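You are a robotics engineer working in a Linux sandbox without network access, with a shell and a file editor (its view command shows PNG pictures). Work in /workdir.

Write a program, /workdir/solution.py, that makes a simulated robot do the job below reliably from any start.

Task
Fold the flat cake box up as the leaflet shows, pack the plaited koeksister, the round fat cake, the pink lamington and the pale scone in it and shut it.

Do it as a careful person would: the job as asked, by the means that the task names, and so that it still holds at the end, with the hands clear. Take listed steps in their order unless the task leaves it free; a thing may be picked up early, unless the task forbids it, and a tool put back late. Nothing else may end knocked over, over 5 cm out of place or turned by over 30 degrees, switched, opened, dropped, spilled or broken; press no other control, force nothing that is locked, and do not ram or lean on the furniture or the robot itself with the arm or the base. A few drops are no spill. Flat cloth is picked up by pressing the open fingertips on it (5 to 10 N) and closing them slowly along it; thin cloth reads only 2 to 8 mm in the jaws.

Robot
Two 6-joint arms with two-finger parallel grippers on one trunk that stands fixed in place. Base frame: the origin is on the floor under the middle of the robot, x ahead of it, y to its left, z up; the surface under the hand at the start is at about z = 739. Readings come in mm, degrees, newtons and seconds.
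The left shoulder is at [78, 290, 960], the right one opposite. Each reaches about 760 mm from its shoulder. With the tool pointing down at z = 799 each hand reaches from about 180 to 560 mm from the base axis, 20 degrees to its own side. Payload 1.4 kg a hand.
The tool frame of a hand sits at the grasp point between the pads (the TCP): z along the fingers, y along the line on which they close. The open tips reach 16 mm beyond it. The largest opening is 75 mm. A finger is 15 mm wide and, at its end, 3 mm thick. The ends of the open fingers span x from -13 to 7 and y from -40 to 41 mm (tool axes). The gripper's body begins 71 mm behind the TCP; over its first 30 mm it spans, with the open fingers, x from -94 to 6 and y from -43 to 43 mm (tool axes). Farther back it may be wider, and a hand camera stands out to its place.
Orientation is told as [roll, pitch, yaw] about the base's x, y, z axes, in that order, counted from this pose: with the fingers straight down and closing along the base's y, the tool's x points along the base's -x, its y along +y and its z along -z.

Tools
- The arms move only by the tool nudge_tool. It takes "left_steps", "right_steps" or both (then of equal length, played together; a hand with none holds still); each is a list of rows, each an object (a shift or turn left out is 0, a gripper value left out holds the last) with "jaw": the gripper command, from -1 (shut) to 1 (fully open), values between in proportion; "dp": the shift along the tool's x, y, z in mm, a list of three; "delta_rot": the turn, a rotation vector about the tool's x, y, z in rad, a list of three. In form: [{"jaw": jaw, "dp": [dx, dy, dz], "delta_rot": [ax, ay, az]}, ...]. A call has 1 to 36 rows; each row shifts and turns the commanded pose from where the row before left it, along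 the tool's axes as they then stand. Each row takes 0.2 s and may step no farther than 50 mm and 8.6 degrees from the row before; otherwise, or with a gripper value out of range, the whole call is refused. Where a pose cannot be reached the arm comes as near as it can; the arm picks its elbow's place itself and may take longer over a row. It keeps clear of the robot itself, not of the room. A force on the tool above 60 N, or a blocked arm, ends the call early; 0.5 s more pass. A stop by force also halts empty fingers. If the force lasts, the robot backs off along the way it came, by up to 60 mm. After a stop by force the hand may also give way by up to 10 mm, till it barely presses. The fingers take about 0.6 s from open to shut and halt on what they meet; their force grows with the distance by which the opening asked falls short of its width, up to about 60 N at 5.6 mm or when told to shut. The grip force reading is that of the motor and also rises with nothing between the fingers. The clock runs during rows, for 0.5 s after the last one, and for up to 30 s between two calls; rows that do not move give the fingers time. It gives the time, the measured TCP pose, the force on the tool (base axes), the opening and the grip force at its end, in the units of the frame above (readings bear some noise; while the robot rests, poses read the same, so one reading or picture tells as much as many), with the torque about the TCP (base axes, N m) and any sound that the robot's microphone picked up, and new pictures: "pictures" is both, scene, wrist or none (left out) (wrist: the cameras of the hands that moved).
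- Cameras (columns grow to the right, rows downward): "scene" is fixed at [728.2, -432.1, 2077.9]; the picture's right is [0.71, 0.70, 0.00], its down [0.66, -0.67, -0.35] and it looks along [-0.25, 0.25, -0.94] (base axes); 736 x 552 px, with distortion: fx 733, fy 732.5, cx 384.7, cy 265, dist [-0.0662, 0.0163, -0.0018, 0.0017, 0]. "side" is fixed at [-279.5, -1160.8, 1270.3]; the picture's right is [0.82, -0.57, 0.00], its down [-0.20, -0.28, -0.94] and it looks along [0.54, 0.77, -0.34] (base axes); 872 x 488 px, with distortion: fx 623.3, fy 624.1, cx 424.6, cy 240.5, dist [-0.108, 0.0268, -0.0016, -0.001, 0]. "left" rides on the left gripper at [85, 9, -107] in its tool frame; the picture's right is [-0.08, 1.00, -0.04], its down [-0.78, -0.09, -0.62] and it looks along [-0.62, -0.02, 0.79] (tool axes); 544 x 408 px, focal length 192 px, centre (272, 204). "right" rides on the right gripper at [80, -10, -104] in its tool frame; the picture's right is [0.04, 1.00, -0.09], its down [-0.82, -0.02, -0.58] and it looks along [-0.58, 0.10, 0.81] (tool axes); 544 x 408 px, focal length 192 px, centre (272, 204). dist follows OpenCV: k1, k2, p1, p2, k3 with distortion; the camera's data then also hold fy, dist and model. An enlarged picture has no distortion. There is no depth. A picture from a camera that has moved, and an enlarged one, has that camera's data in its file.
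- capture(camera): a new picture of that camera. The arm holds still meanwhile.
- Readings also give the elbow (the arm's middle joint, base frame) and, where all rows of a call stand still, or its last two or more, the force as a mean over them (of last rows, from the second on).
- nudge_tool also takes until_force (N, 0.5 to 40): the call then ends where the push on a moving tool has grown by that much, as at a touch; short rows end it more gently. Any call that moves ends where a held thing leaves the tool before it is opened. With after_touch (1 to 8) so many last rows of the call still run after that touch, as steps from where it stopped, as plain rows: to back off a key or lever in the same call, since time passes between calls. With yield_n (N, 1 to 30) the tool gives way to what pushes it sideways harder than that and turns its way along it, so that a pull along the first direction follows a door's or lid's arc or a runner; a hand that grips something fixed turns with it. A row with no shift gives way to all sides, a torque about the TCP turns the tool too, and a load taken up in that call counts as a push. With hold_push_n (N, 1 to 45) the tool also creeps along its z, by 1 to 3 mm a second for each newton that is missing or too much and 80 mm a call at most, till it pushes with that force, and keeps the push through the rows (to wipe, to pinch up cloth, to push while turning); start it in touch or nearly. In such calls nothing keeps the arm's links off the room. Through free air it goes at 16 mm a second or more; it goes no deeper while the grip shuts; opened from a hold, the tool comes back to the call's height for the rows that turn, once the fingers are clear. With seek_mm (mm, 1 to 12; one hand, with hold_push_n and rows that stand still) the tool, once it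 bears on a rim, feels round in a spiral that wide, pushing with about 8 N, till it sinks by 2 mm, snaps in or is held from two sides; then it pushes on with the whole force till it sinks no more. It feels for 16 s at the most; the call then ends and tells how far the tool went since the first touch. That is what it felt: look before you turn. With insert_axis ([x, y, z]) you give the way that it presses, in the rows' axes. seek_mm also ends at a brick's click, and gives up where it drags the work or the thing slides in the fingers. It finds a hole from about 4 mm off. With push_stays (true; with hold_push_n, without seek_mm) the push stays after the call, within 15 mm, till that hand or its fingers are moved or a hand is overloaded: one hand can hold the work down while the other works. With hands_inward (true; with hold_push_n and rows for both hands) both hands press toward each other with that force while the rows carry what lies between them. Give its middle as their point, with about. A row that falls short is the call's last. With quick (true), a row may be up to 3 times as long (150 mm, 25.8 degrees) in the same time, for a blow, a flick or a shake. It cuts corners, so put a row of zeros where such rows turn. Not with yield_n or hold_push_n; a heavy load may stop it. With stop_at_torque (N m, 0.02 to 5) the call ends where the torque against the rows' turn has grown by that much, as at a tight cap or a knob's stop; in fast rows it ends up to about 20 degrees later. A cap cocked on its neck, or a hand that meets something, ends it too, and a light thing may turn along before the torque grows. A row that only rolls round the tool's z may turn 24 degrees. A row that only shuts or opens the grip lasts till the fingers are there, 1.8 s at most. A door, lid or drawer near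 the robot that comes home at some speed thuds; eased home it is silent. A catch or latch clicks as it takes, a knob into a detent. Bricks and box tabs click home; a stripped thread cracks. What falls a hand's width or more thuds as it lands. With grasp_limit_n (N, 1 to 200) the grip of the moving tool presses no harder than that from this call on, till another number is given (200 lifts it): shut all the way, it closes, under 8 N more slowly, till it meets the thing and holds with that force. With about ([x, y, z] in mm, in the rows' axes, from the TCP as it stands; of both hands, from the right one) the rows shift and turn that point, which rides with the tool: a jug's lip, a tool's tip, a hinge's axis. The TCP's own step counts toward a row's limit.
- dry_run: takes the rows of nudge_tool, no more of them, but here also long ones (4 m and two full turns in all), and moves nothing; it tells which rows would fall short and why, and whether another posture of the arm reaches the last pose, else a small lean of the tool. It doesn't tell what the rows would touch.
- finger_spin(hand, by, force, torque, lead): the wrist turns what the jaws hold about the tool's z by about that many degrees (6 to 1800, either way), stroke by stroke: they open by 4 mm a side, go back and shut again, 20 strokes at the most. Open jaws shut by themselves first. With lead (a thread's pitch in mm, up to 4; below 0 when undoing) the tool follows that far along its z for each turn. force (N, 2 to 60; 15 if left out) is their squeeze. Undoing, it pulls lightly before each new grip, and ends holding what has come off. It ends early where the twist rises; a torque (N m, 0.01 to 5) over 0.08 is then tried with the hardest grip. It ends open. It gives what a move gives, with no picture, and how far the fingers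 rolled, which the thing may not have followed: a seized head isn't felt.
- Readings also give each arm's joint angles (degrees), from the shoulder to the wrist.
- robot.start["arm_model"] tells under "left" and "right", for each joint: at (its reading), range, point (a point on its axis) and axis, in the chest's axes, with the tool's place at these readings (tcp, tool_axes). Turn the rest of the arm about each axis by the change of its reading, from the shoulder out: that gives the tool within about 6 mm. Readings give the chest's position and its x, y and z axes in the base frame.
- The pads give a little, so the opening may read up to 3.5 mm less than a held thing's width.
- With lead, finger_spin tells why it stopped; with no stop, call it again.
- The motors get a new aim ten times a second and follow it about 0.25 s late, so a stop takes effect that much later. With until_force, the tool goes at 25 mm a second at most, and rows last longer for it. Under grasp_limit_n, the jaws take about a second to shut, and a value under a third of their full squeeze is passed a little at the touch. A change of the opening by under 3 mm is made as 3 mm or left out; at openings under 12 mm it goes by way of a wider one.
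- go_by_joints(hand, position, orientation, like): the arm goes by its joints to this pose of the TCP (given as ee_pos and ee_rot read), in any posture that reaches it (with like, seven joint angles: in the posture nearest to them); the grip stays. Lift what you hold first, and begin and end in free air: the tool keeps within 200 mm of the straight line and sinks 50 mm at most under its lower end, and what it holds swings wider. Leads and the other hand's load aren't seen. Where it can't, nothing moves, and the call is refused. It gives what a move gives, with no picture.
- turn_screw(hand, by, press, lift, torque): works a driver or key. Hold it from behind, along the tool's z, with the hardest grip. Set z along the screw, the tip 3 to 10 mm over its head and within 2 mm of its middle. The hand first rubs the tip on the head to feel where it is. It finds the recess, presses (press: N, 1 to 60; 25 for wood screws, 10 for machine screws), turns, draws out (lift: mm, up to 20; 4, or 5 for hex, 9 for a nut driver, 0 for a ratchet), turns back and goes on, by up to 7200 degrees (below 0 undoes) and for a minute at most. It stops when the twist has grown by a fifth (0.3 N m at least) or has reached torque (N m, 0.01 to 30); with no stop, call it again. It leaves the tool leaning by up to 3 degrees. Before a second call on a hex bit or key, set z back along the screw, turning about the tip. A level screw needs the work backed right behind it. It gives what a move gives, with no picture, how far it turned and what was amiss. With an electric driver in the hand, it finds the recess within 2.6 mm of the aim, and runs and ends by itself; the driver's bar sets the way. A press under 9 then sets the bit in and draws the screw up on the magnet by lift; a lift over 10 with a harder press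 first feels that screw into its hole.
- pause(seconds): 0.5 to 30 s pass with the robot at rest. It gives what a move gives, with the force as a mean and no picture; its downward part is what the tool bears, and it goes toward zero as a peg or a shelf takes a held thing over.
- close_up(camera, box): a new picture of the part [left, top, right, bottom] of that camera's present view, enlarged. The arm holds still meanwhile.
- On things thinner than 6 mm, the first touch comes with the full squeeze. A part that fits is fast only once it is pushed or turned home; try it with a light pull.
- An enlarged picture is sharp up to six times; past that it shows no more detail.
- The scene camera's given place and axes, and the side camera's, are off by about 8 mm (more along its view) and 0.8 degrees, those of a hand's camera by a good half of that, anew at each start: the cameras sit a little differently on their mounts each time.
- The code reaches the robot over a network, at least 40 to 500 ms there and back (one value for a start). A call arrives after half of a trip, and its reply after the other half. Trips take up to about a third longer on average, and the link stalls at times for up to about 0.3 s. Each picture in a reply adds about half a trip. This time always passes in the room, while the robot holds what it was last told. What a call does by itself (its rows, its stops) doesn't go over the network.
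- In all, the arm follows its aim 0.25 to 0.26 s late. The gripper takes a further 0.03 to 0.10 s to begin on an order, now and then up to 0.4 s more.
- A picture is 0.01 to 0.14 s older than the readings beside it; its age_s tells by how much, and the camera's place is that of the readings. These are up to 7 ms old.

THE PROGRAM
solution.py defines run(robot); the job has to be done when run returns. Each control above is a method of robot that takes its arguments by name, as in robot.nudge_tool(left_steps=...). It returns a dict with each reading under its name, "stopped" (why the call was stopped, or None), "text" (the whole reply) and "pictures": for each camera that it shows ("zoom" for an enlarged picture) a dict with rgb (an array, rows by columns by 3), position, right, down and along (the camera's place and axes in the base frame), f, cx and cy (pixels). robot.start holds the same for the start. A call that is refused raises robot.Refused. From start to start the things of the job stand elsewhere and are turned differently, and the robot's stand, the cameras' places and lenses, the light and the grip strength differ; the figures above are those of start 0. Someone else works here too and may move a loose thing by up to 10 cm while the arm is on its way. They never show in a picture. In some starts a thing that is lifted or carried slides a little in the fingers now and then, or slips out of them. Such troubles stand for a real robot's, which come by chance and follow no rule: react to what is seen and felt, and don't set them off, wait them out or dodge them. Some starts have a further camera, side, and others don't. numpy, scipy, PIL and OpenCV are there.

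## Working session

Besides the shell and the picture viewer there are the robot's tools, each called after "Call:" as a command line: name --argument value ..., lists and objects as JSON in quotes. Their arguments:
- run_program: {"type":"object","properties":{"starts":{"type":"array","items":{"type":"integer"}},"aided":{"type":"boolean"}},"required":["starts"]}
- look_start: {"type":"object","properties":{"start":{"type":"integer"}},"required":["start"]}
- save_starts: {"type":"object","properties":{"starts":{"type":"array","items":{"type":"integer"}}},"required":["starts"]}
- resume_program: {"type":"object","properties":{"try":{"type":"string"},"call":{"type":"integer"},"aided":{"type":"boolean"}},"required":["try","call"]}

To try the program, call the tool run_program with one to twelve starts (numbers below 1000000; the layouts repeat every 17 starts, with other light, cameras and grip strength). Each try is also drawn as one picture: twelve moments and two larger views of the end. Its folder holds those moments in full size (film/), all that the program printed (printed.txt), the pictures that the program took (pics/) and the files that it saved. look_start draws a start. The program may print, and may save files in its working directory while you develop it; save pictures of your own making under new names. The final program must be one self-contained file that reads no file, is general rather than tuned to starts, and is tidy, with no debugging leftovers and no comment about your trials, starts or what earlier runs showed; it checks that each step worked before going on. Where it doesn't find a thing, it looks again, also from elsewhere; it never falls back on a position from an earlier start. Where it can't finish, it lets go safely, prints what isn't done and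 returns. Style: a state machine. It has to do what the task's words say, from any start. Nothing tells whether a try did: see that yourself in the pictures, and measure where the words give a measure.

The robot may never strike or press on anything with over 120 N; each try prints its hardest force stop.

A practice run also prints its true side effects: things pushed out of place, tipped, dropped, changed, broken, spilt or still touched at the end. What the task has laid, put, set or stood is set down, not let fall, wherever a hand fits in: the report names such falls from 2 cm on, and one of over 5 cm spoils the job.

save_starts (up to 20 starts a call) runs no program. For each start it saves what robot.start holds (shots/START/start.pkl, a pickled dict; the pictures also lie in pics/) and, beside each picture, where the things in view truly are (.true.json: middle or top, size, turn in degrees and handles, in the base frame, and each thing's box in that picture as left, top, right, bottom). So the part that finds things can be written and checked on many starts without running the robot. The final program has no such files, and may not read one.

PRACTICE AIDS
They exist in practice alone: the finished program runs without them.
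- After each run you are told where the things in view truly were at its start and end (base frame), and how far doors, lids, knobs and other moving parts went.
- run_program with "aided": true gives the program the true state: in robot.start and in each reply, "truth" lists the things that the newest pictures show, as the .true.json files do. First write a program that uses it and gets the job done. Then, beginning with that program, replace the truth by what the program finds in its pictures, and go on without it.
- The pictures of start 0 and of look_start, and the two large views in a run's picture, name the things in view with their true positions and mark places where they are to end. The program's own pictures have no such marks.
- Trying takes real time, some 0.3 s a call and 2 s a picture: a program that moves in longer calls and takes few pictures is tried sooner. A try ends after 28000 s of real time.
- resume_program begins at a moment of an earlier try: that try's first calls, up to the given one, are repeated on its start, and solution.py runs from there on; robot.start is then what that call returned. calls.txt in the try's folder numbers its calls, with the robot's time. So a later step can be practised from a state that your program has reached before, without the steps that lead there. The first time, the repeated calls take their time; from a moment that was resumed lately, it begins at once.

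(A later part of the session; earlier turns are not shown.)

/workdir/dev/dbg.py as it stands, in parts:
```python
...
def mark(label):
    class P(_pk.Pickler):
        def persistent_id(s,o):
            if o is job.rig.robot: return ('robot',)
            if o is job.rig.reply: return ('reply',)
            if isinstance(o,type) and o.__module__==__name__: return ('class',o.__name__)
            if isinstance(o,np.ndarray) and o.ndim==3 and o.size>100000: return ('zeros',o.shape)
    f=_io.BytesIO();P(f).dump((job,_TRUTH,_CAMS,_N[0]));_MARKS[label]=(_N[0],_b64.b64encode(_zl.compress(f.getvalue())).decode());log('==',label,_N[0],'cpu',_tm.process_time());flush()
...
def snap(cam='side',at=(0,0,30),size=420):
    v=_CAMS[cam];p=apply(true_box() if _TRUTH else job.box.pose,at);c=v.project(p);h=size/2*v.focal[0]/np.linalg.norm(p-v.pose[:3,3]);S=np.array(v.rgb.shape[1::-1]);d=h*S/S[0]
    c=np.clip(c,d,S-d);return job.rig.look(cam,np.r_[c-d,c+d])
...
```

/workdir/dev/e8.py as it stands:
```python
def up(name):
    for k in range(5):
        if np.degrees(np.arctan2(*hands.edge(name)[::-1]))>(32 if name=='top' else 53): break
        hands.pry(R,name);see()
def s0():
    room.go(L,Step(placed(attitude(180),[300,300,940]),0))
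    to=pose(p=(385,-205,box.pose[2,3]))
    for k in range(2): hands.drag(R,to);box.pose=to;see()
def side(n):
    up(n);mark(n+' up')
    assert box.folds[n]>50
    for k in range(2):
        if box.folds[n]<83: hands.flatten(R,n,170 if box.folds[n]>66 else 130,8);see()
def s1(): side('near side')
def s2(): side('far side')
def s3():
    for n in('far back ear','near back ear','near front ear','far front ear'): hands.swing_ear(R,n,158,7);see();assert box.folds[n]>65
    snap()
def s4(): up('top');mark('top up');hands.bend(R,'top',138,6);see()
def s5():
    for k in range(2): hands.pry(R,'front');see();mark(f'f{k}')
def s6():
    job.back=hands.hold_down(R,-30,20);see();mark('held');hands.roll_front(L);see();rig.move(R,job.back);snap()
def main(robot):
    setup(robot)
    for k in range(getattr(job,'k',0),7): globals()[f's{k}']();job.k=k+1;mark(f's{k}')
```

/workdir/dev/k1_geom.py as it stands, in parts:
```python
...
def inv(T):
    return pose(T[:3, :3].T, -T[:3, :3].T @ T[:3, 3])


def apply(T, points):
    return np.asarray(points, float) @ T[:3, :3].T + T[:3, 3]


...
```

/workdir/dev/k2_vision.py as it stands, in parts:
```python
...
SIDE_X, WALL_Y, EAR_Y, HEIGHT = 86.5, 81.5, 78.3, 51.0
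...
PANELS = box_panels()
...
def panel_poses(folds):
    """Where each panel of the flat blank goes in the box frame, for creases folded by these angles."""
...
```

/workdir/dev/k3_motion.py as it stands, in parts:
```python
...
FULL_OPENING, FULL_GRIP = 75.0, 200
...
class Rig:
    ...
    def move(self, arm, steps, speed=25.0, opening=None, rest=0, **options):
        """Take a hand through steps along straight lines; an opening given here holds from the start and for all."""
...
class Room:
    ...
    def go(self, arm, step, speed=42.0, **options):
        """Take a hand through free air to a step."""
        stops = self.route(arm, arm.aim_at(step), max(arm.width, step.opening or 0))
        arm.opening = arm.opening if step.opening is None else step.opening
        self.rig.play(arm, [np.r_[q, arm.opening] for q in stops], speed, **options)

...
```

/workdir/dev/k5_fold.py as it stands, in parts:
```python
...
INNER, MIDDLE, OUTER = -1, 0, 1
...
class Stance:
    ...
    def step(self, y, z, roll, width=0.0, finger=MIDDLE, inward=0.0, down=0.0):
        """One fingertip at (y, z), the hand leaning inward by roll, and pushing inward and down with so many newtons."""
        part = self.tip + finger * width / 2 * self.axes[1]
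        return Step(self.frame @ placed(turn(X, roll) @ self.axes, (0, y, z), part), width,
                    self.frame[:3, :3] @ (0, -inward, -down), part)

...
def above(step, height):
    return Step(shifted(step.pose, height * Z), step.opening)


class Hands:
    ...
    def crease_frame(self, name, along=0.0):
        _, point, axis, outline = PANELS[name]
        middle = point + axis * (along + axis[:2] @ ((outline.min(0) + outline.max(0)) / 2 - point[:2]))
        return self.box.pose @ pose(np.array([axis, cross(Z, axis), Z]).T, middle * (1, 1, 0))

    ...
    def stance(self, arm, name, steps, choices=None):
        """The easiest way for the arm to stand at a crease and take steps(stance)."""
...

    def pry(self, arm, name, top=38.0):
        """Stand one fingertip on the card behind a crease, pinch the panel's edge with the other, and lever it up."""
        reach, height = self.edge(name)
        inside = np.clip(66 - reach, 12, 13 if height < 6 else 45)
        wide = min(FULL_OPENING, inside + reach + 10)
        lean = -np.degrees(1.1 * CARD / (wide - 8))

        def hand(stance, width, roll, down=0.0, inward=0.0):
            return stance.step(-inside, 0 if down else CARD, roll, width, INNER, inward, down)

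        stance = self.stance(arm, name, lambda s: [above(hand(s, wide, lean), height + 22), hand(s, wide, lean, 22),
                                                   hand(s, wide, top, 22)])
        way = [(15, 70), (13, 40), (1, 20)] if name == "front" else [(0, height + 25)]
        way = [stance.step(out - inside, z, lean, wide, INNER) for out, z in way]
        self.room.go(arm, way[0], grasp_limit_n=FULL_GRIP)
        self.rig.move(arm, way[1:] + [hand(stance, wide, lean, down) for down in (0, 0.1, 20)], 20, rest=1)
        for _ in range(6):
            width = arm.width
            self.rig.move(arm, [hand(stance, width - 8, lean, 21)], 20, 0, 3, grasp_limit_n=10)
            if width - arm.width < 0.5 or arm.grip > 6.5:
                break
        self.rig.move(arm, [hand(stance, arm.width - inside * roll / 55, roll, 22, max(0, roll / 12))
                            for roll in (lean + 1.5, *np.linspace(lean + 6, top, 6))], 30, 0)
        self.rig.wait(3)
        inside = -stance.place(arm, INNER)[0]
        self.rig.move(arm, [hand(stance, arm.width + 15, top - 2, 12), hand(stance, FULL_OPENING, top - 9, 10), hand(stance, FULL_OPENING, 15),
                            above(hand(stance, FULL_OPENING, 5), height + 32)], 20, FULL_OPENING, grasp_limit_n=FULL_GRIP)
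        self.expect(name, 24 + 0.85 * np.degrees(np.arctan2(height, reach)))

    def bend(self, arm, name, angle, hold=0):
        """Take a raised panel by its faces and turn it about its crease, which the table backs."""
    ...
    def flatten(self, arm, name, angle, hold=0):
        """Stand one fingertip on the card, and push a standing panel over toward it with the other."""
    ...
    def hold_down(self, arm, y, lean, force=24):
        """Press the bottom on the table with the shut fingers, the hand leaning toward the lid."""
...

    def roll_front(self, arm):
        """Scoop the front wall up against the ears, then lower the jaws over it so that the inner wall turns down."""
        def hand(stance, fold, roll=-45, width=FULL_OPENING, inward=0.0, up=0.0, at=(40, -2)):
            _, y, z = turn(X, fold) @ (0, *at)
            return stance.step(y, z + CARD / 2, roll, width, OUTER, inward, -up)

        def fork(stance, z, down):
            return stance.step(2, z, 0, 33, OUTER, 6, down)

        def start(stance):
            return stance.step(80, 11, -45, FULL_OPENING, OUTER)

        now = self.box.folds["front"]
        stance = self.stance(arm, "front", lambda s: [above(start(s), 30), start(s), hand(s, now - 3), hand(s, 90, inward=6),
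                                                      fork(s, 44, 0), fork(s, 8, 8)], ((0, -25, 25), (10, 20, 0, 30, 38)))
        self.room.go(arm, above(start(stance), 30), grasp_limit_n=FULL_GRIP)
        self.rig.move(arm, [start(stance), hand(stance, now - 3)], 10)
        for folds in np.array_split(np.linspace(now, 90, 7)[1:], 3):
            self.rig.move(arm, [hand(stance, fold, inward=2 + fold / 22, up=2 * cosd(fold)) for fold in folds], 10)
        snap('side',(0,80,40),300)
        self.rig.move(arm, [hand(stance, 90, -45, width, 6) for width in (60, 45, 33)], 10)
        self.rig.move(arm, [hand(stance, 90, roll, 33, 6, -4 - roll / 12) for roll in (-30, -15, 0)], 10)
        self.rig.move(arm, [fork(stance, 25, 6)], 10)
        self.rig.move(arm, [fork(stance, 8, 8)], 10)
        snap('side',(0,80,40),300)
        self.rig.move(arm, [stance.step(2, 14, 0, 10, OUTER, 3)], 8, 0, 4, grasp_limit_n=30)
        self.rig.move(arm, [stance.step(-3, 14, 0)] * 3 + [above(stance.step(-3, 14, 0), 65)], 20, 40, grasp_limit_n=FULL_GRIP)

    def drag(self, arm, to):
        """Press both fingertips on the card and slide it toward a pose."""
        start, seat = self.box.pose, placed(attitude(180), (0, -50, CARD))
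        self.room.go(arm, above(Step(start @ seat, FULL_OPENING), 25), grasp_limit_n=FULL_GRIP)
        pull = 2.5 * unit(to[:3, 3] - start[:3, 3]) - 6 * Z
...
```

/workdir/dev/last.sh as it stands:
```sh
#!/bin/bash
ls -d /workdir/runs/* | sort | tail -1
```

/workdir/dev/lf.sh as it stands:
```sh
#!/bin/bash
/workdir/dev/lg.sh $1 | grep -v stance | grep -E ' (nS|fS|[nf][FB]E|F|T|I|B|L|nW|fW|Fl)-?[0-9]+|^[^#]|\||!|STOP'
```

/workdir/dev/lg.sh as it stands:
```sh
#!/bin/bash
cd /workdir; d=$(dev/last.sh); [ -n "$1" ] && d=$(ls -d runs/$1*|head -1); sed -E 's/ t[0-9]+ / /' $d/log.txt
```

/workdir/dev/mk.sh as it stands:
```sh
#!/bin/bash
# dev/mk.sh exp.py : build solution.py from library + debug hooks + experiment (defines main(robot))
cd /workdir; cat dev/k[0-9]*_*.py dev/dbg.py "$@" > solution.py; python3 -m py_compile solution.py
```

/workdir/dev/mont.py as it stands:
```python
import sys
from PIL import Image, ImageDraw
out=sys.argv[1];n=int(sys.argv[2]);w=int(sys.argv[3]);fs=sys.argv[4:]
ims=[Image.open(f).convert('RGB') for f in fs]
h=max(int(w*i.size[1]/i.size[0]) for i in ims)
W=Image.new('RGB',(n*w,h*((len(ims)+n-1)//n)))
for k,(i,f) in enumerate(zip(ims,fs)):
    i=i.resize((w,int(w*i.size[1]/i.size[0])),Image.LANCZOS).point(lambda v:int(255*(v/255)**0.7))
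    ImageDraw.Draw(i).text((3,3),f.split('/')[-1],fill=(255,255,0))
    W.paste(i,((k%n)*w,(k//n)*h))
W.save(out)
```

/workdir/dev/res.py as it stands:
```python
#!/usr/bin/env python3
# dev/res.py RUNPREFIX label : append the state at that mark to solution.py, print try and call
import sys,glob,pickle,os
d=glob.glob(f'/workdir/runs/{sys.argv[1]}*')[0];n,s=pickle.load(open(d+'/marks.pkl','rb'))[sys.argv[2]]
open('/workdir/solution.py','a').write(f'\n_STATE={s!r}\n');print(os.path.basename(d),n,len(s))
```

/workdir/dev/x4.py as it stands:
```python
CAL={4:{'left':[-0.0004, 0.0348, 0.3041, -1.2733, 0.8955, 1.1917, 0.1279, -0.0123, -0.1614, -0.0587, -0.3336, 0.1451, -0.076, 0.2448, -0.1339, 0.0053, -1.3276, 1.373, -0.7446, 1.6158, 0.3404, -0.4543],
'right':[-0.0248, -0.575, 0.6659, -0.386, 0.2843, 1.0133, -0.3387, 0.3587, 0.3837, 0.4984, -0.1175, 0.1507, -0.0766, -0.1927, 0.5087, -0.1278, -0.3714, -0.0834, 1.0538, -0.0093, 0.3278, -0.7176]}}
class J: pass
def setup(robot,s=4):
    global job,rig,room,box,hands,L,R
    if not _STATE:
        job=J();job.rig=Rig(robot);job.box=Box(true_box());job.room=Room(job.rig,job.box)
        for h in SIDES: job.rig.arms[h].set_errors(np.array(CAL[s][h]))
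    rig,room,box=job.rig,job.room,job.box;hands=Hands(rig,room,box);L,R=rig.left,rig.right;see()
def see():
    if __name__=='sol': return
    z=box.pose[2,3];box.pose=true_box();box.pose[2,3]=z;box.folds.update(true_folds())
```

Call:
resume_program --try "030_start4" --call 74 --aided true

```text
start 4: the program ran to its end; ended at 439 s after 89 calls; force stops 0; side effects: none; picture: runs/031_start4/film.png
truly, at the start (base frame, mm): flat cake box middle [428.0, -132.0, 735.0], turned -179.0 degrees; plaited koeksister middle [394.0, 350.0, 748.0], turned -134.0 degrees; flat cake box inside top [428.0, -134.0, 737.0], turned -179.0 degrees; round fat cake middle [446.0, 316.0, 752.0], turned 173.0 degrees; pink lamington middle [529.0, 281.0, 751.0], turned 37.0 degrees; pale scone middle [607.0, 281.0, 752.0], turned 91.0 degrees; flat cake box right front ear middle [314.0, -28.0, 735.0], turned to -0.0 degrees (shut 90.0, open 0.0); flat cake box right side middle [316.0, -135.0, 735.0], turned to 0.0 degrees (shut 90.0, open 0.0); flat cake box front wall middle [425.0, -25.0, 735.0], turned to -0.0 degrees (shut 90.0, open 0.0); flat cake box wall top middle [425.0, 4.0, 735.0], turned to -0.0 degrees (shut 90.0, open 0.0); flat cake box inner wall middle [424.0, 32.0, 735.0], turned to -0.0 degrees (shut 90.0, open 0.0); flat cake box right back ear middle [319.0, -242.0, 735.0], turned to 0.0 degrees (shut 90.0, open 0.0); flat cake box back wall middle [431.0, -239.0, 735.0], turned to -0.0 degrees (shut 90.0, open 0.0); flat cake box left front ear middle [537.0, -22.0, 735.0], turned to -0.0 degrees (shut 90.0, open 0.0); flat cake box left side middle [540.0, -129.0, 735.0], turned to 0.0 degrees (shut 90.0, open 0.0);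 enamel cake tray middle [509.0, 306.0, 740.0], turned -106.0 degrees
truly, at the end (base frame, mm): flat cake box middle [409.0, -221.0, 735.0], turned -168.0 degrees; plaited koeksister middle [394.0, 350.0, 748.0], turned -134.0 degrees; flat cake box inside top [409.0, -223.0, 737.0], turned -168.0 degrees; round fat cake middle [446.0, 316.0, 752.0], turned 173.0 degrees; pink lamington middle [529.0, 281.0, 751.0], turned 37.0 degrees; pale scone middle [607.0, 281.0, 752.0], turned 91.0 degrees; flat cake box inner wall middle [389.0, -130.0, 795.0], turned to 78.0 degrees (shut 90.0, open 0.0); flat cake box wall top middle [385.0, -110.0, 779.0], turned to 19.4 degrees (shut 90.0, open 0.0); flat cake box right back ear middle [369.0, -310.0, 761.0], turned to 90.7 degrees (shut 90.0, open 0.0); flat cake box right front ear middle [336.0, -157.0, 761.0], turned to 90.0 degrees (shut 90.0, open 0.0); flat cake box front wall middle [388.0, -126.0, 756.0], turned to 51.9 degrees (shut 90.0, open 0.0); flat cake box back wall middle [432.0, -326.0, 735.0], turned to -0.0 degrees (shut 90.0, open 0.0); flat cake box left back ear middle [483.0, -284.0, 762.0], turned to 91.2 degrees (shut 90.0, open 0.0); flat cake box right side middle [325.0, -240.0, 761.0], turned to 90.1 degrees (shut 90.0, open 0.0); flat cake box left front ear middle [449.0, -130.0, 762.0], turned to 85.4 degrees (shut 90.0, open 0.0); flat cake box left side middle [495.0, -202.0, 761.0], turned to 87.5 degrees (shut 90.0, open 0.0)
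truly, parts that move: flat cake box right front ear turns from 90 (shut) to 0 (open) degrees: -0 at the start, -77.3 to 157.4 on the way, 90 at the end; flat cake box right side turns from 90 (shut) to 0 (open) degrees: 0 at the start, 0 to 160.5 on the way, 90.1 at the end; flat cake box front wall turns from 90 (shut) to 0 (open) degrees: -0 at the start, -0.1 to 90.6 on the way, 51.9 at the end; flat cake box wall top turns from 90 (shut) to 0 (open) degrees: -0 at the start, -0 to 43.3 on the way, 19.4 at the end; flat cake box inner wall turns from 90 (shut) to 0 (open) degrees: -0 at the start, -0.1 to 131.9 on the way, 78 at the end; flat cake box right back ear turns from 90 (shut) to 0 (open) degrees: 0 at the start, -77.2 to 157 on the way, 90.7 at the end; flat cake box back wall turns from 90 (shut) to 0 (open) degrees: -0 at the start, -0.6 to 2.3 on the way, -0 at the end; flat cake box left front ear turns from 90 (shut) to 0 (open) degrees: -0 at the start, -77 to 144.3 on the way, 85.4 at the end
```

```bash
cd /workdir && dev/lf.sh
```

```text
#75 r[113 -107 68] F[1 1 2] w50 |395,-195 y1 nS95 fS95 nFE-43 fFE-42 nBE-43 fBE-42
#77 r[97 -120 33] F[0 1 0] w2 g56 |397,-192 y1 fS89 fBE-16
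#78 r[68 -115 34] F[-3 0 16] w2 g56 |397,-192 y0 fBE27
#79 r[47 -93 35] F[0 1 16] w2 g56 fS88 fBE70
#80 r[47 -61 35] F[-6 3 16] w2 g56 fBE112
#81 r[69 -39 34] F[-2 3 14] w2 g56 fS89 fBE155
#83 r[44 -76 35] F[-3 0 -1] w2 g56 fS88 fBE91
#84 r[47 -78 68] F[2 0 -2] w36 |398,-192 y0
#86 r[-96 -116 33] F[-4 2 2] w50 nBE-40
#87 r[-101 -119 32] F[-1 1 1] w2 g56 |400,-187 y1 nS90 nBE-16
#88 r[-68 -115 32] F[-1 3 14] w2 g56 |398,-188 y0 nBE27
#89 r[-47 -92 32] F[-2 1 11] w2 g56 |398,-188 y0 TILT1 nS88 nBE70
#90 r[-47 -60 32] F[3 2 11] w2 g55 B1 nBE113
#91 r[-69 -37 30] F[5 4 13] w2 g56 |397,-188 y1 TILT2 B2 nBE157
#93 r[-42 -78 32] F[6 1 -3] w2 g56 |389,-189 y2 TILT1 B0 nBE91
#94 r[-40 -76 67] F[-1 1 -1] w36 |389,-190 y2
#96 r[-96 113 34] F[-5 -4 0] w50 nFE-41
#97 r[-96 114 33] F[1 0 1] w2 g56 |389,-191 y2 nS89 nFE-15
#98 r[-70 110 34] F[0 -1 14] w2 g56 nFE27
#99 r[-52 90 34] F[4 3 12] w2 g56 nFE71
#100 r[-53 64 34] F[4 3 13] w2 g56 nFE114
#101 r[-72 46 33] F[2 4 14] w2 g56 nFE157
#103 r[-50 78 34] F[0 1 -2] w2 g56 |389,-192 y2 nFE93
#106 r[92 115 31] F[6 1 -1] w50 |389,-191 y2 fFE-37
#107 r[92 115 33] F[1 0 0] w2 g56 |389,-192 y3 fFE-6
#108 r[68 110 34] F[0 0 14] w2 g56 fFE34
#109 r[54 90 35] F[-3 -1 15] w2 g56 fFE75
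#110 r[56 64 34] F[-4 -1 13] w2 g56 fS89 fFE116
#111 r[67 49 34] F[-8 1 15] w2 g56 |400,-210 y13 fFE144
#112 fS88
#113 r[53 83 35] F[6 1 -3] w2 g56 fFE82
== s3 115 cpu 1.0
#118 r[7 155 4] F[-1 -1 24] w70 g9 |400,-209 y13
#119 r[3 143 26] F[-1 3 27] w62 g8 T9 I49
#120 T8 I50
#121 r[6 156 41] F[0 -2 -2] w74 T1 I24
#124 r[6 153 3] F[0 -1 24] w70 g8 |400,-207 y13
#125 r[3 138 23] F[-3 1 24] w49 g9 I86
#127 r[6 156 63] F[-1 -1 -2] w75 I47
== top up 127 cpu 1.2
#130 r[8 148 16] F[1 -1 1] w2 g21 |401,-221 y13 T2 I64
#131 r[7 130 15] F[0 -1 6] w2 g29 |405,-219 y13 T6 I132
#133 r[6 141 19] F[-3 -2 2] w2 g29 |404,-216 y13 T2 I87
#134 r[-17 142 70] F[5 1 -2] w50 I77
== s4 134 cpu 1.3
#136 r[2 118 3] F[0 1 25] w74 |409,-221 y12 T0 I70
#137 r[1 110 3] F[1 1 23] w60 g9 T2 I88
#138 r[2 106 27] F[-1 6 25] w55 g11 |409,-222 y12 F43 T6 I95 fS87 fFE83
#140 r[0 123 40] F[1 0 -3] w74 F10 T-0 I72
== f0 140 cpu 1.3
#143 r[5 105 3] F[-1 1 25] w72 g7 I73
#144 r[5 95 28] F[0 2 23] w63 g8 F60 T4 I83 fFE86
#146 r[7 108 50] F[1 0 -3] w75 |409,-221 y12 F29 T2 I78
== f1 146 cpu 1.4
== s5 146 cpu 1.4
== held 148 cpu 1.5
#150 l[-21 97 43] F[-2 8 4] w75 F28
#151 l[-22 80 61] F[1 5 -4] w75 F57
#152 l[-22 72 65] F[0 5 -2] w75 g2 F70 fFE87
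#153 l[-22 59 67] F[-3 13 2] w75 g2 F90 fFE90
#155 l[-22 75 54] F[1 0 -2] w33 g1 |409,-222 y12
#156 l[-23 67 44] F[-1 13 2] w33 g3 T5 I116 fS86 fFE92
#157 l[-23 67 40] F[-3 19 10] w33 g3 T6 I120
#158 l[-22 67 28] F[-2 7 12] w33 g4 T10 I129 fFE90
#160 l[-19 78 28] F[0 -3 1] w13 g23 T43 I126 fS87 nFE90
#161 l[-21 81 80] F[-1 5 -2] w40 F52 T19 I78 fFE86
#162 r[-23 -57 71] F[1 0 -3] w0 g43 |409,-221 y12
== s6 163 cpu 1.8
== end 163 cpu 1.8
```

```bash
cd /workdir && python3 dev/mont.py /tmp/m.png 2 700 $(ls runs/031_start4/pics/*zoom*.png | tail -2)
```

```text
(no output)
```

View /tmp/m.png

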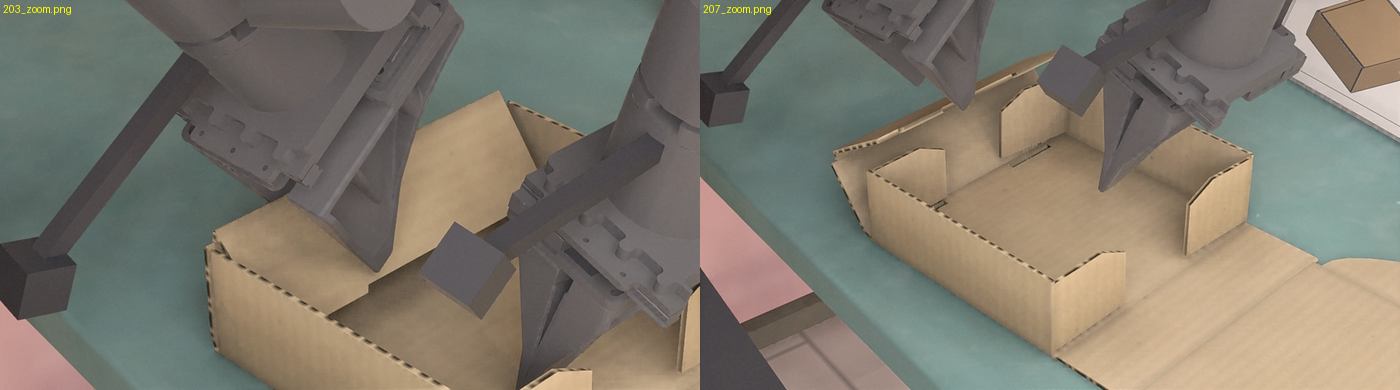

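```bash
cd /workdir && dev/lg.sh 027 | grep -A22 '== s3' | cut -c1-110; dev/lg.sh 028 | head -24| cut -c1-110
```

```text
== s3 101 cpu 1.0
stance top 14.0 [-22.  132.5   0. ] [-10.   0.   0.]
#102 r[-18 160 24] F[8 5 -2] w75
#103 r[-22 159 1] F[4 1 22] w75
#104 r[-21 154 1] F[2 1 22] w69 g11 |392,-195 y2
#105 r[-26 153 24] F[-2 6 26] w51 |398,-200 y4 T3 nS83 fS91 nFE78
#106 |398,-198 y4 nFE75 fFE79
#107 r[-22 170 37] F[-9 -4 1] w75 |399,-199 y4 nS82 fS85 nFE76 fFE77
stance top 14.0 [-22.  132.5   0. ] [-10.   0.   0.]
#108 r[-21 157 27] F[-5 -3 0] w75
#109 r[-22 157 2] F[1 -1 22] w75
#110 r[-21 154 2] F[1 1 22] w70 g6
#111 r[-21 154 2] F[2 2 20] w70 g7
#112 r[-21 146 26] F[0 3 24] w63 g9 T35 I24
#113 t297
#114 r[-21 159 45] F[-2 -2 -1] w75 T15 I8
stance top 14.0 [-22.  132.5   0. ] [-10.   0.   0.]
#115 r[-22 158 45] F[-5 -3 1] w75
#116 r[-23 159 1] F[-1 -2 22] w74
#117 r[-22 153 2] F[0 -1 21] w67 g7 |399,-197 y4
#118 r[-23 146 24] F[1 3 23] w54 g8 |399,-199 y4 T40 I35
#119 T39 I36
#120 r[-22 162 60] F[-1 0 -4] w74 T18 I16 fFE74
stance top 14.0 [  0.  132.5   0. ] [-9.2  0.  -3.9]
#102 r[6 158 27] F[0 1 4] w75 |392,-196 y2 nS85 fS83 nFE81 fFE81 nBE79 fBE81
#103 r[5 159 4] F[0 -3 23] w74
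#104 r[6 155 4] F[-2 0 23] w69 g8 |392,-194 y2
#105 r[1 143 23] F[-1 1 26] w61 g8 T10 I48
#106 T8 I49
#107 r[7 159 43] F[0 -1 -1] w74 |392,-195 y2 T1 I24
stance top 14.0 [  0.  132.5   0. ] [-9.2  0.  -3.9]
#108 r[6 157 47] F[1 1 -1] w74
#109 r[6 158 4] F[1 -1 22] w74
#110 r[7 152 4] F[-3 -1 23] w67 g8 |392,-193 y2
#111 r[2 137 19] F[-1 3 24] w49 g6 T2 I84
#112 T0 I80
#113 r[8 165 61] F[0 0 -4] w74 |391,-193 y2 I44
== top up 113 cpu 0.6
stance top 14.0 [  0.  132.5   0. ] [-9.2  0.  -3.9]
#114 r[6 155 58] F[0 0 -1] w60
#115 r[5 152 14] F[-5 -6 2] w43
#116 r[7 147 20] F[3 5 -1] w2 g56 |393,-206 y2 T4 I62
#117 r[4 128 15] F[1 -1 6] w2 g29 |398,-201 y2 T6 I132
#118 t316
#119 r[4 142 20] F[-4 -6 2] w2 g29 |397,-199 y2 T2 I87
#120 r[-22 141 71] F[7 4 -2] w50 I77
== s4 120 cpu 0.7
```

```bash
cd /workdir
python3 - <<'E'
s=open('dev/k5_fold.py').read()
s=s.replace("def pry(self, arm, name, top=38.0):","def pry(self, arm, name, top=38.0, squeeze=10):").replace("grasp_limit_n=10)","grasp_limit_n=squeeze)").replace("arm.grip > 6.5","arm.grip > 0.6 * squeeze")
open('dev/k5_fold.py','w').write(s)
s=open('dev/e8.py').read()
s=s.replace('''def s4(): up('top');mark('top up');hands.bend(R,'top',138,6);see()
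''','''def s4():
    hands.pry(R,'top',30,5);see()
    assert box.folds['top']>box.folds['inner']
    for k in range(4):
        if box.folds['top']+box.folds['inner']<66: hands.pry(R,'top',38,7);see()
''').replace("[stance.step(2, 14, 0, 10, OUTER, 3)], 8, 0, 4, grasp_limit_n=30)","[stance.step(2, 10, 0, 10, OUTER, 2, 10)], 5, 0, 4, grasp_limit_n=60)")
open('dev/e8.py','w').write(s)
s=open('dev/k5_fold.py').read()
s=s.replace('''        self.rig.move(arm, [fork(stance, 8, 8)], 10)
        snap('side',(0,80,40),300)
        self.rig.move(arm, [stance.step(2, 14, 0, 10, OUTER, 3)], 8, 0, 4, grasp_limit_n=30)
''','''        self.rig.move(arm, [stance.step(2, 14, 0, 20, OUTER, 2, 8)], 6)
        snap('side',(0,80,40),300)
        self.rig.move(arm, [stance.step(-3, 10, 0, 0, OUTER, 0, 8)], 4, rest=3)
''')
open('dev/k5_fold.py','w').write(s)
E
dev/mk.sh dev/x4.py dev/e8.py; python3 dev/res.py 031 s3
```

```text
031_start4 115 6316
```

Call:
resume_program --try "031_start4" --call 115 --aided true

```text
start 4: the program ran to its end; ended at 343 s after 6 calls; force stops 0; side effects: none; picture: runs/032_start4/film.png
truly, at the start (base frame, mm): flat cake box middle [428.0, -132.0, 735.0], turned -179.0 degrees; plaited koeksister middle [394.0, 350.0, 748.0], turned -134.0 degrees; flat cake box inside top [428.0, -134.0, 737.0], turned -179.0 degrees; round fat cake middle [446.0, 316.0, 752.0], turned 173.0 degrees; pink lamington middle [529.0, 281.0, 751.0], turned 37.0 degrees; pale scone middle [607.0, 281.0, 752.0], turned 91.0 degrees; flat cake box right front ear middle [314.0, -28.0, 735.0], turned to -0.0 degrees (shut 90.0, open 0.0); flat cake box right side middle [316.0, -135.0, 735.0], turned to 0.0 degrees (shut 90.0, open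 0.0); flat cake box front wall middle [425.0, -25.0, 735.0], turned to -0.0 degrees (shut 90.0, open 0.0); flat cake box wall top middle [425.0, 4.0, 735.0], turned to -0.0 degrees (shut 90.0, open 0.0); flat cake box inner wall middle [424.0, 32.0, 735.0], turned to -0.0 degrees (shut 90.0, open 0.0); flat cake box right back ear middle [319.0, -242.0, 735.0], turned to 0.0 degrees (shut 90.0, open 0.0); flat cake box back wall middle [431.0, -239.0, 735.0], turned to -0.0 degrees (shut 90.0, open 0.0); flat cake box left front ear middle [537.0, -22.0, 735.0], turned to -0.0 degrees (shut 90.0, open 0.0); flat cake box left side middle [540.0, -129.0, 735.0], turned to 0.0 degrees (shut 90.0, open 0.0); enamel cake tray middle [509.0, 306.0, 740.0], turned -106.0 degrees
truly, at the end (base frame, mm): flat cake box middle [401.0, -217.0, 735.0], turned -167.0 degrees; plaited koeksister middle [394.0, 350.0, 748.0], turned -134.0 degrees; flat cake box inside top [402.0, -219.0, 737.0], turned -167.0 degrees; round fat cake middle [446.0, 316.0, 752.0], turned 173.0 degrees; pink lamington middle [529.0, 281.0, 751.0], turned 37.0 degrees; pale scone middle [607.0, 281.0, 752.0], turned 91.0 degrees; flat cake box inner wall middle [363.0, -58.0, 741.0], turned to 12.5 degrees (shut 90.0, open 0.0); flat cake box wall top middle [370.0, -85.0, 735.0], turned to 1.0 degrees (shut 90.0, open 0.0); flat cake box front wall middle [376.0, -113.0, 735.0], turned to -0.0 degrees (shut 90.0, open 0.0); flat cake box left front ear middle [439.0, -124.0, 762.0], turned to 81.9 degrees (shut 90.0, open 0.0); flat cake box right front ear middle [328.0, -156.0, 761.0], turned to 92.8 degrees (shut 90.0, open 0.0); flat cake box left side middle [486.0, -197.0, 761.0], turned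 to 87.7 degrees (shut 90.0, open 0.0); flat cake box right side middle [317.0, -237.0, 761.0], turned to 90.0 degrees (shut 90.0, open 0.0); flat cake box left back ear middle [476.0, -279.0, 762.0], turned to 91.0 degrees (shut 90.0, open 0.0); flat cake box right back ear middle [363.0, -307.0, 761.0], turned to 90.6 degrees (shut 90.0, open 0.0); flat cake box back wall middle [426.0, -322.0, 735.0], turned to -0.0 degrees (shut 90.0, open 0.0)
truly, parts that move: flat cake box right front ear turns from 90 (shut) to 0 (open) degrees: -0 at the start, -42.8 to 157.4 on the way, 92.8 at the end; flat cake box right side turns from 90 (shut) to 0 (open) degrees: 0 at the start, 0 to 95.4 on the way, 90 at the end; flat cake box front wall turns from 90 (shut) to 0 (open) degrees: -0 at the start, -0.1 to 0.4 on the way, -0 at the end; flat cake box wall top turns from 90 (shut) to 0 (open) degrees: -0 at the start, -0 to 9.9 on the way, 1 at the end; flat cake box inner wall turns from 90 (shut) to 0 (open) degrees: -0 at the start, -0 to 33.6 on the way, 12.5 at the end; flat cake box right back ear turns from 90 (shut) to 0 (open) degrees: 0 at the start, -42.8 to 157 on the way, 90.6 at the end; flat cake box back wall turns from 90 (shut) to 0 (open) degrees: -0 at the start, -0.6 to 2.3 on the way, -0 at the end; flat cake box left front ear turns from 90 (shut) to 0 (open) degrees: -0 at the start, -42.5 to 144.3 on the way, 81.9 at the end
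n
    for k in range(getattr(job,'k',0),7): globals()[f's{k}']();job.k=k+1;mark(f's{k}')
                                          ~~~~~~~~~~~~~~~~~~^^
  File "solution.py", line 1035, in s4
    assert box.folds['top']>box.folds['inner']
           ^^^^^^^^^^^^^^^^^^^^^^^^^^^^^^^^^^^
AssertionError
```

```bash
cd /workdir && dev/lf.sh
```

```text
#116 r[5 157 24] F[0 0 4] w75 |400,-210 y13 nS90 fS88 nFE93 fFE82 nBE91 fBE91
#119 r[4 148 20] F[-3 1 26] w62 g10 |400,-211 y13 T10 I34
#120 |401,-217 y13 T8 I31
#121 r[6 167 41] F[0 -1 -6] w75 T1 I12
Traceback (most recent call last):
  File "solution.py", line 998, in run
    main(robot)
    ~~~~^^^^^^^
  File "solution.py", line 1044, in main
    for k in range(getattr(job,'k',0),7): globals()[f's{k}']();job.k=k+1;mark(f's{k}')
                                          ~~~~~~~~~~~~~~~~~~^^
  File "solution.py", line 1035, in s4
    assert box.folds['top']>box.folds['inner']
           ^^^^^^^^^^^^^^^^^^^^^^^^^^^^^^^^^^^
AssertionError
== end 121 cpu 0.7
```

```bash
cd /workdir && python3 - <<'E'
s=open('dev/k5_fold.py').read()
s=s.replace('''        self.rig.move(arm, [stance.step(-3, 14, 0)] * 3 + [above(stance.step(-3, 14, 0), 65)], 20, 40, grasp_limit_n=FULL_GRIP)
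''','''        return [stance.step(-3, 14, 0)] * 3 + [above(stance.step(-3, 14, 0), 65)]

    def press_top(self, arm, force=20):
        def steps(stance):
            return [stance.step(-15, 85, 25), stance.step(-4, 62, 25), stance.step(-4, 54, 25), stance.step(-4, 54, 25, down=force)]

        stance = self.stance(arm, "front", steps, ((55, -55, 65, -65), (0, -10, 10, 20, -20)))
        self.room.go(arm, steps(stance)[0], grasp_limit_n=FULL_GRIP)
        self.rig.move(arm, steps(stance)[1:3], 10)
        self.rig.move(arm, steps(stance)[3:], 10, rest=2)
        snap('side',(0,80,40),300)
        self.rig.move(arm, steps(stance)[2::-1], 20)
''')
open('dev/k5_fold.py','w').write(s)
s=open('dev/e8.py').read()
s=s.replace("hands.roll_front(L);see();rig.move(R,job.back);snap()","job.out=hands.roll_front(L);see();rig.move(R,job.back);snap('side',(0,80,40),300)\ndef s7(): hands.press_top(R);rig.move(L,job.out,20,40);snap()").replace("0),7)","0),8)")
open('dev/e8.py','w').write(s)
E
dev/mk.sh dev/x4.py dev/e8.py; python3 dev/res.py 031 s5;python3 dev/fake.py; tail -12 /tmp/fake/log.txt
```

```text
031_start4 146 6360
#158 t23 l[-35 81 -16] F[-1 0 0] w20
#160 t25 l[-34 105 -24] F[-1 0 0] w0
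#161 t27 r[-21 -58 76] F[0 0 0] w0
== s6 162 cpu 0.9
stance front 7.6 [55.  81.5  0. ] [-9.8  0.   1.7]
#163 t29 r[49 68 85] F[0 0 0] w0
#164 t30 r[48 79 52] F[0 0 0] w0
#165 t33 r[48 51 -19] F[0 0 0] w0
#167 t35 r[51 65 89] F[0 0 0] w0
#168 t38 l[-19 78 88] F[-1 0 0] w40
== s7 169 cpu 1.0
== end 169 cpu 1.0
```

Call:
resume_program --try "031_start4" --call 146 --aided true

```text
start 4: the program ran to its end; ended at 449 s after 22 calls; force stops 0; side effects: cake box front is still touched; cake box inner is still touched; picture: runs/033_start4/film.png
truly, at the start (base frame, mm): flat cake box middle [428.0, -132.0, 735.0], turned -179.0 degrees; plaited koeksister middle [394.0, 350.0, 748.0], turned -134.0 degrees; flat cake box inside top [428.0, -134.0, 737.0], turned -179.0 degrees; round fat cake middle [446.0, 316.0, 752.0], turned 173.0 degrees; pink lamington middle [529.0, 281.0, 751.0], turned 37.0 degrees; pale scone middle [607.0, 281.0, 752.0], turned 91.0 degrees; flat cake box right front ear middle [314.0, -28.0, 735.0], turned to -0.0 degrees (shut 90.0, open 0.0); flat cake box right side middle [316.0, -135.0, 735.0], turned to 0.0 degrees (shut 90.0, open 0.0); flat cake box front wall middle [425.0, -25.0, 735.0], turned to -0.0 degrees (shut 90.0, open 0.0); flat cake box wall top middle [425.0, 4.0, 735.0], turned to -0.0 degrees (shut 90.0, open 0.0); flat cake box inner wall middle [424.0, 32.0, 735.0], turned to -0.0 degrees (shut 90.0, open 0.0); flat cake box right back ear middle [319.0, -242.0, 735.0], turned to 0.0 degrees (shut 90.0, open 0.0); flat cake box back wall middle [431.0, -239.0, 735.0], turned to -0.0 degrees (shut 90.0, open 0.0); flat cake box left front ear middle [537.0, -22.0, 735.0], turned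 to -0.0 degrees (shut 90.0, open 0.0); flat cake box left side middle [540.0, -129.0, 735.0], turned to 0.0 degrees (shut 90.0, open 0.0); enamel cake tray middle [509.0, 306.0, 740.0], turned -106.0 degrees
truly, at the end (base frame, mm): flat cake box middle [405.0, -209.0, 750.0], turned -168.0 degrees; plaited koeksister middle [394.0, 350.0, 748.0], turned -134.0 degrees; flat cake box inside top [406.0, -210.0, 751.0], turned -168.0 degrees; round fat cake middle [446.0, 316.0, 752.0], turned 173.0 degrees; pink lamington middle [529.0, 281.0, 751.0], turned 37.0 degrees; pale scone middle [607.0, 281.0, 752.0], turned 91.0 degrees; flat cake box inner wall middle [393.0, -151.0, 799.0], turned to 94.8 degrees (shut 90.0, open 0.0); flat cake box wall top middle [389.0, -130.0, 812.0], turned to 35.3 degrees (shut 90.0, open 0.0); flat cake box right front ear middle [334.0, -147.0, 783.0], turned to 90.0 degrees (shut 90.0, open 0.0); flat cake box front wall middle [388.0, -129.0, 784.0], turned to 83.5 degrees (shut 90.0, open 0.0); flat cake box left front ear middle [446.0, -122.0, 784.0], turned to 89.0 degrees (shut 90.0, open 0.0); flat cake box left side middle [491.0, -193.0, 776.0], turned to 87.9 degrees (shut 90.0, open 0.0); flat cake box right side middle [321.0, -229.0, 776.0], turned to 90.3 degrees (shut 90.0, open 0.0); flat cake box left back ear middle [480.0, -274.0, 769.0], turned to 91.2 degrees (shut 90.0, open 0.0); flat cake box right back ear middle [366.0, -299.0, 768.0], turned to 90.7 degrees (shut 90.0, open 0.0); flat cake box back wall middle [428.0, -313.0, 741.0], turned to 2.3 degrees (shut 90.0, open 0.0)
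truly, parts that move: flat cake box right front ear turns from 90 (shut) to 0 (open) degrees: -0 at the start, -0 to 94 on the way, 90 at the end; flat cake box right side turns from 90 (shut) to 0 (open) degrees: 0 at the start, 0 to 90.3 on the way, 90.3 at the end; flat cake box front wall turns from 90 (shut) to 0 (open) degrees: -0 at the start, -0.1 to 90.6 on the way, 83.5 at the end; flat cake box wall top turns from 90 (shut) to 0 (open) degrees: -0 at the start, -0 to 54.2 on the way, 35.3 at the end; flat cake box inner wall turns from 90 (shut) to 0 (open) degrees: -0 at the start, -0.1 to 131.9 on the way, 94.8 at the end; flat cake box right back ear turns from 90 (shut) to 0 (open) degrees: 0 at the start, 0 to 90.7 on the way, 90.7 at the end; flat cake box back wall turns from 90 (shut) to 0 (open) degrees: -0 at the start, -0.2 to 2.3 on the way, 2.3 at the end; flat cake box left front ear turns from 90 (shut) to 0 (open) degrees: -0 at the start, -0 to 92.8 on the way, 89 at the end
arm, stops[1:] or stops, speed, rest, **options)
    ~~~~~~~~~^^^^^^^^^^^^^^^^^^^^^^^^^^^^^^^^^^^^^^^^^^^^^^^^^
  File "solution.py", line 603, in play
    raise Trouble("the %s arm stopped: %s" % (arm.side, reply["stopped"] or "out of reach"))
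<run_path>.Trouble: the left arm stopped: out of reach
```

```bash
cd /workdir && dev/lg.sh; python3 dev/mont.py /tmp/m.png 2 700 $(ls $(dev/last.sh)/pics/*zoom*.png | tail -4)
```

```text
stance bottom 14.0 [-22.   0.   0.] [-10.   0.   0.]
#147 r[-23 -56 73] F[-9 4 2] w0 g43 |409,-221 y12 F29 T2 I78 nS90 fS86 nFE93 fFE85 nBE91 fBE91
#148 r[-23 -34 4] F[-1 -3 28] w0 g43
== held 148 cpu 0.4
stance front 2.7 [-25.   81.5   0. ] [-7.9  0.  -6.2]
#149 l[-22 137 67] F[0 4 3] w74
#150 l[-21 97 43] F[-1 3 2] w74 F28
#151 l[-22 81 61] F[-2 5 -4] w75 g1 F57
#152 l[-23 72 65] F[0 8 -2] w75 g2 F70 fFE87
#153 l[-23 59 67] F[-2 14 2] w75 g2 F90 fFE90
#155 l[-23 75 54] F[2 -1 -2] w33 g2 |409,-222 y12
#156 l[-23 67 44] F[-2 22 5] w33 g4 T5 I115 nFE94 fFE93
#157 l[-23 67 43] F[-2 13 9] w33 g4 I118
#158 l[-19 73 40] F[-2 6 12] w21 g11 T14 I130 nFE92 fFE90
#160 l[-19 78 40] F[-3 10 14] w10 g56 T43 I127 fS87 nFE90
#161 r[-22 -55 71] F[1 1 -2] w0 g43 T49 I126
== s6 162 cpu 0.7
stance front 1.9 [55.  81.5  0. ] [-9.8  0.   1.7]
#163 r[50 65 84] F[-9 0 0] w0 g43 T52 I124
#164 r[49 75 53] F[-3 0 1] w0 g43
#165 r[51 69 34] F[0 0 15] w0 g42 T54
#167 r[48 63 85] F[-12 2 0] w0 g44 |410,-222 y12
#168 l[-17 65 42] F[1 -8 -2] w40 g1 |405,-209 y12 TILT6 F84 T35 I95 B2 fFE89 !left hand out of reach, approached as far as the arm can: row 8 (row 8: the arm
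Traceback (most recent call last):
  File "solution.py", line 1009, in run
    main(robot)
    ~~~~^^^^^^^
  File "solution.py", line 1056, in main
    for k in range(getattr(job,'k',0),8): globals()[f's{k}']();job.k=k+1;mark(f's{k}')
                                          ~~~~~~~~~~~~~~~~~~^^
  File "solution.py", line 1053, in s7
    def s7(): hands.press_top(R);rig.move(L,job.out,20,40);snap()
                                 ~~~~~~~~^^^^^^^^^^^^^^^^^
  File "solution.py", line 615, in move
    self.play(arm, stops[1:] or stops, speed, rest, **options)
    ~~~~~~~~~^^^^^^^^^^^^^^^^^^^^^^^^^^^^^^^^^^^^^^^^^^^^^^^^^
  File "solution.py", line 603, in play
    raise Trouble("the %s arm stopped: %s" % (arm.side, reply["stopped"] or "out of reach"))
<run_path>.Trouble: the left arm stopped: out of reach

== end 168 cpu 0.9
```

View /tmp/m.png

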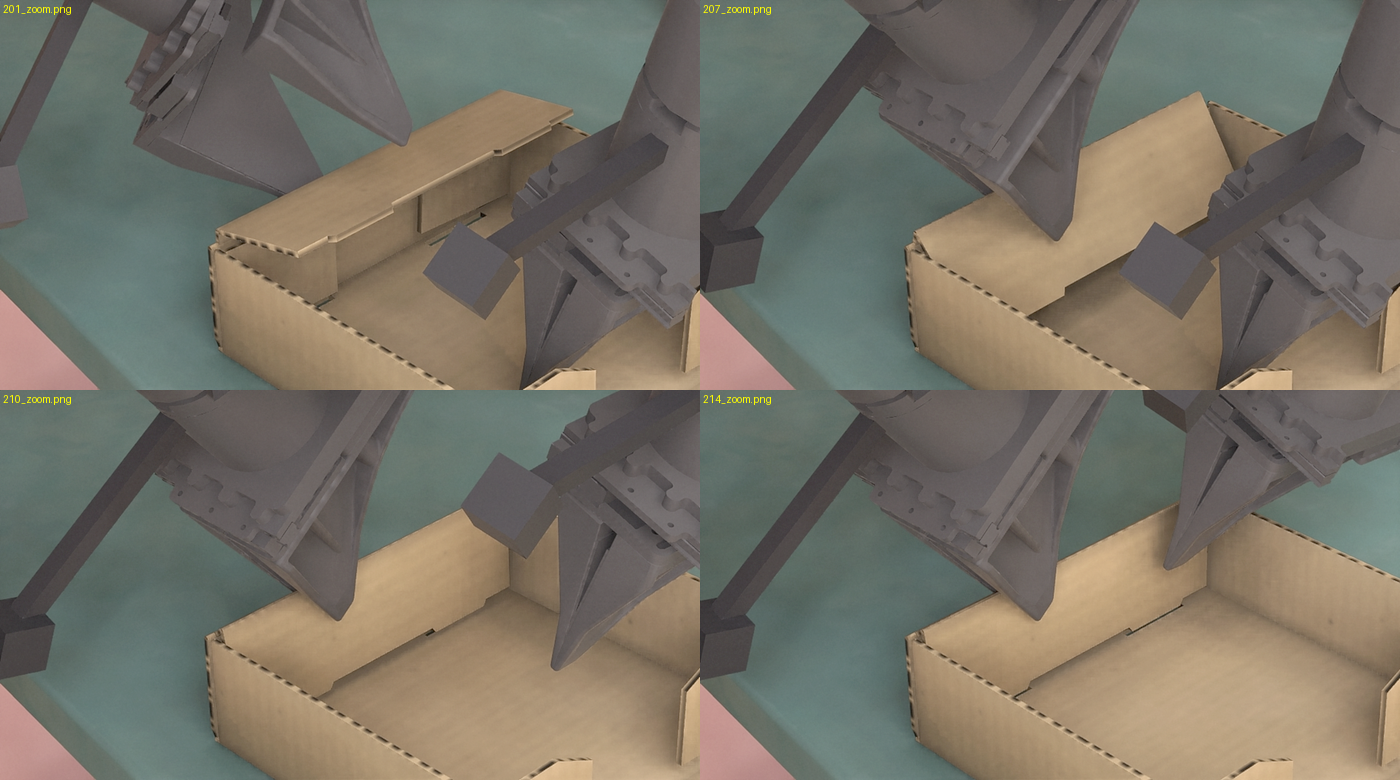

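```bash
cd /workdir && python3 - <<'E'
s=open('dev/k5_fold.py').read()
a=s.index('    def roll_front(');b=s.index('    def press_top(')
s=s[:a]+'''    def roll_front(self, arm):
        """Lift the inner wall with a fingertip, carry it up and over the ears, and shut the jaws on the doubled wall."""
        def hand(stance, front, top, inner, along, roll, push, inward):
            wall = inv(self.crease_frame("front")) @ self.box.pose @ panel_poses({"front": front, "top": top, "inner": inner})["inner"]
            _, y, z = apply(wall, (0, PANELS["inner"][1][1] + along, 0))
            width = np.interp(front + top + inner, (125, 175, 215), (0, 1.3, 1)) * max(3 - y, 0)
            return stance.step(y, z, roll, width, INNER, inward - push * wall[1, 2], -push * wall[2, 2])

        def strokes(stance):
            edge, now = self.edge("top")[0] + HEIGHT, self.box.folds["top"] + self.box.folds["inner"]
            ways = ([(6, 2, now, 40, -45, 1, 0), (18, 3, now + 5, 33, -45, 2, 0), (32, 3, now + 7, 26, -45, 2, 0)],
                    [(48, 3, now + 8, 26, -45, 2, 0), (64, 3, now + 8, 27, -42, 2, 0)],
                    [(78, 3, now + 8, 28, -35, 2, 0), (90, 3, now + 8, 28, -25, 2, 0)],
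                    [(90, 8, 48, 29, -15, 4, 0), (90, 25, 50, 30, -7, 4, 1), (90, 40, 50, 31, 0, 4, 2)],
                    [(90, 58, 50, 32, 0, 4, 2), (90, 76, 50, 33, 0, 4, 3), (90, 94, 50, 34, 0, 5, 4)],
                    [(90, 92, 70, 40, 0, 5, 4)])
            return [[stance.step(edge + out, z, -45) for out, z in ((16, 45), (14, 11), (-5, 11))]] + [
                [hand(stance, *stop) for stop in way] for way in ways]

        stance = self.stance(arm, "front", lambda s: [way[-1] for way in strokes(s)], ((0, -20, 20), (10, 20, 0, 30, 38)))
        self.room.go(arm, strokes(stance)[0][0], grasp_limit_n=FULL_GRIP)
        for stroke in strokes(stance):
            self.rig.move(arm, stroke, 10)
        snap('side',(0,80,40),300)
        self.rig.move(arm, [stance.step(-3.4, 16, 0, down=6)], 4, rest=3)
        snap('side',(0,80,40),300)
        self.rig.move(arm, [], opening=0, rest=2, grasp_limit_n=6)
        self.rig.move(arm, [], opening=30, rest=2, grasp_limit_n=6)
        snap('side',(0,80,40),300)
        self.rig.move(arm, [stance.step(-3.4, 22, 0), stance.step(-3.4, 85, 0)], 20, 60, grasp_limit_n=FULL_GRIP)

'''+s[b:]
open('dev/k5_fold.py','w').write(s)
s=open('dev/e8.py').read()
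a=s.index('def s4');b=s.index('def main')
s=s[:a]+'''def s4(): hands.pry(R,'top');see()
def s5():
    job.back=hands.hold_down(R,-30,20);see();hands.roll_front(L);see();rig.move(R,job.back)
'''+s[b:].replace("0),8)","0),6)")
open('dev/e8.py','w').write(s)
E
dev/mk.sh dev/x4.py dev/e8.py; python3 dev/res.py 031 s3;python3 dev/fake.py; tail -18 /tmp/fake/log.txt
```

```text
031_start4 115 6316
#123 t17 r[-22 -55 73] F[0 0 0] w0
#124 t19 r[-35 -51 -51] F[0 0 0] w0
stance front 8.1 [ 0.  81.5  0. ] [-8.7  0.  -5. ]
#125 t22 l[4 206 44] F[-1 0 0] w0
#126 t24 l[5 183 10] F[-1 0 0] w0
#127 t27 l[7 129 78] F[-1 0 0] w0
#128 t29 l[3 97 88] F[-1 0 0] w0
#129 t30 l[2 62 83] F[-1 0 0] w0
#130 t33 l[-2 69 43] F[-1 0 0] w48
#131 t34 l[2 78 16] F[-1 0 0] w31
#132 t35 l[4 83 10] F[-1 0 0] w24
#134 t38 l[-5 94 -8] F[-1 0 0] w0
#136 t39 l[-5 94 -8] F[-1 0 0] w0
#137 t40 l[-5 94 -8] F[-1 0 0] w30
#139 t42 l[7 78 92] F[-1 0 0] w60
#140 t45 r[-21 -58 76] F[0 0 0] w0
== s5 140 cpu 1.0
== end 140 cpu 1.0
```

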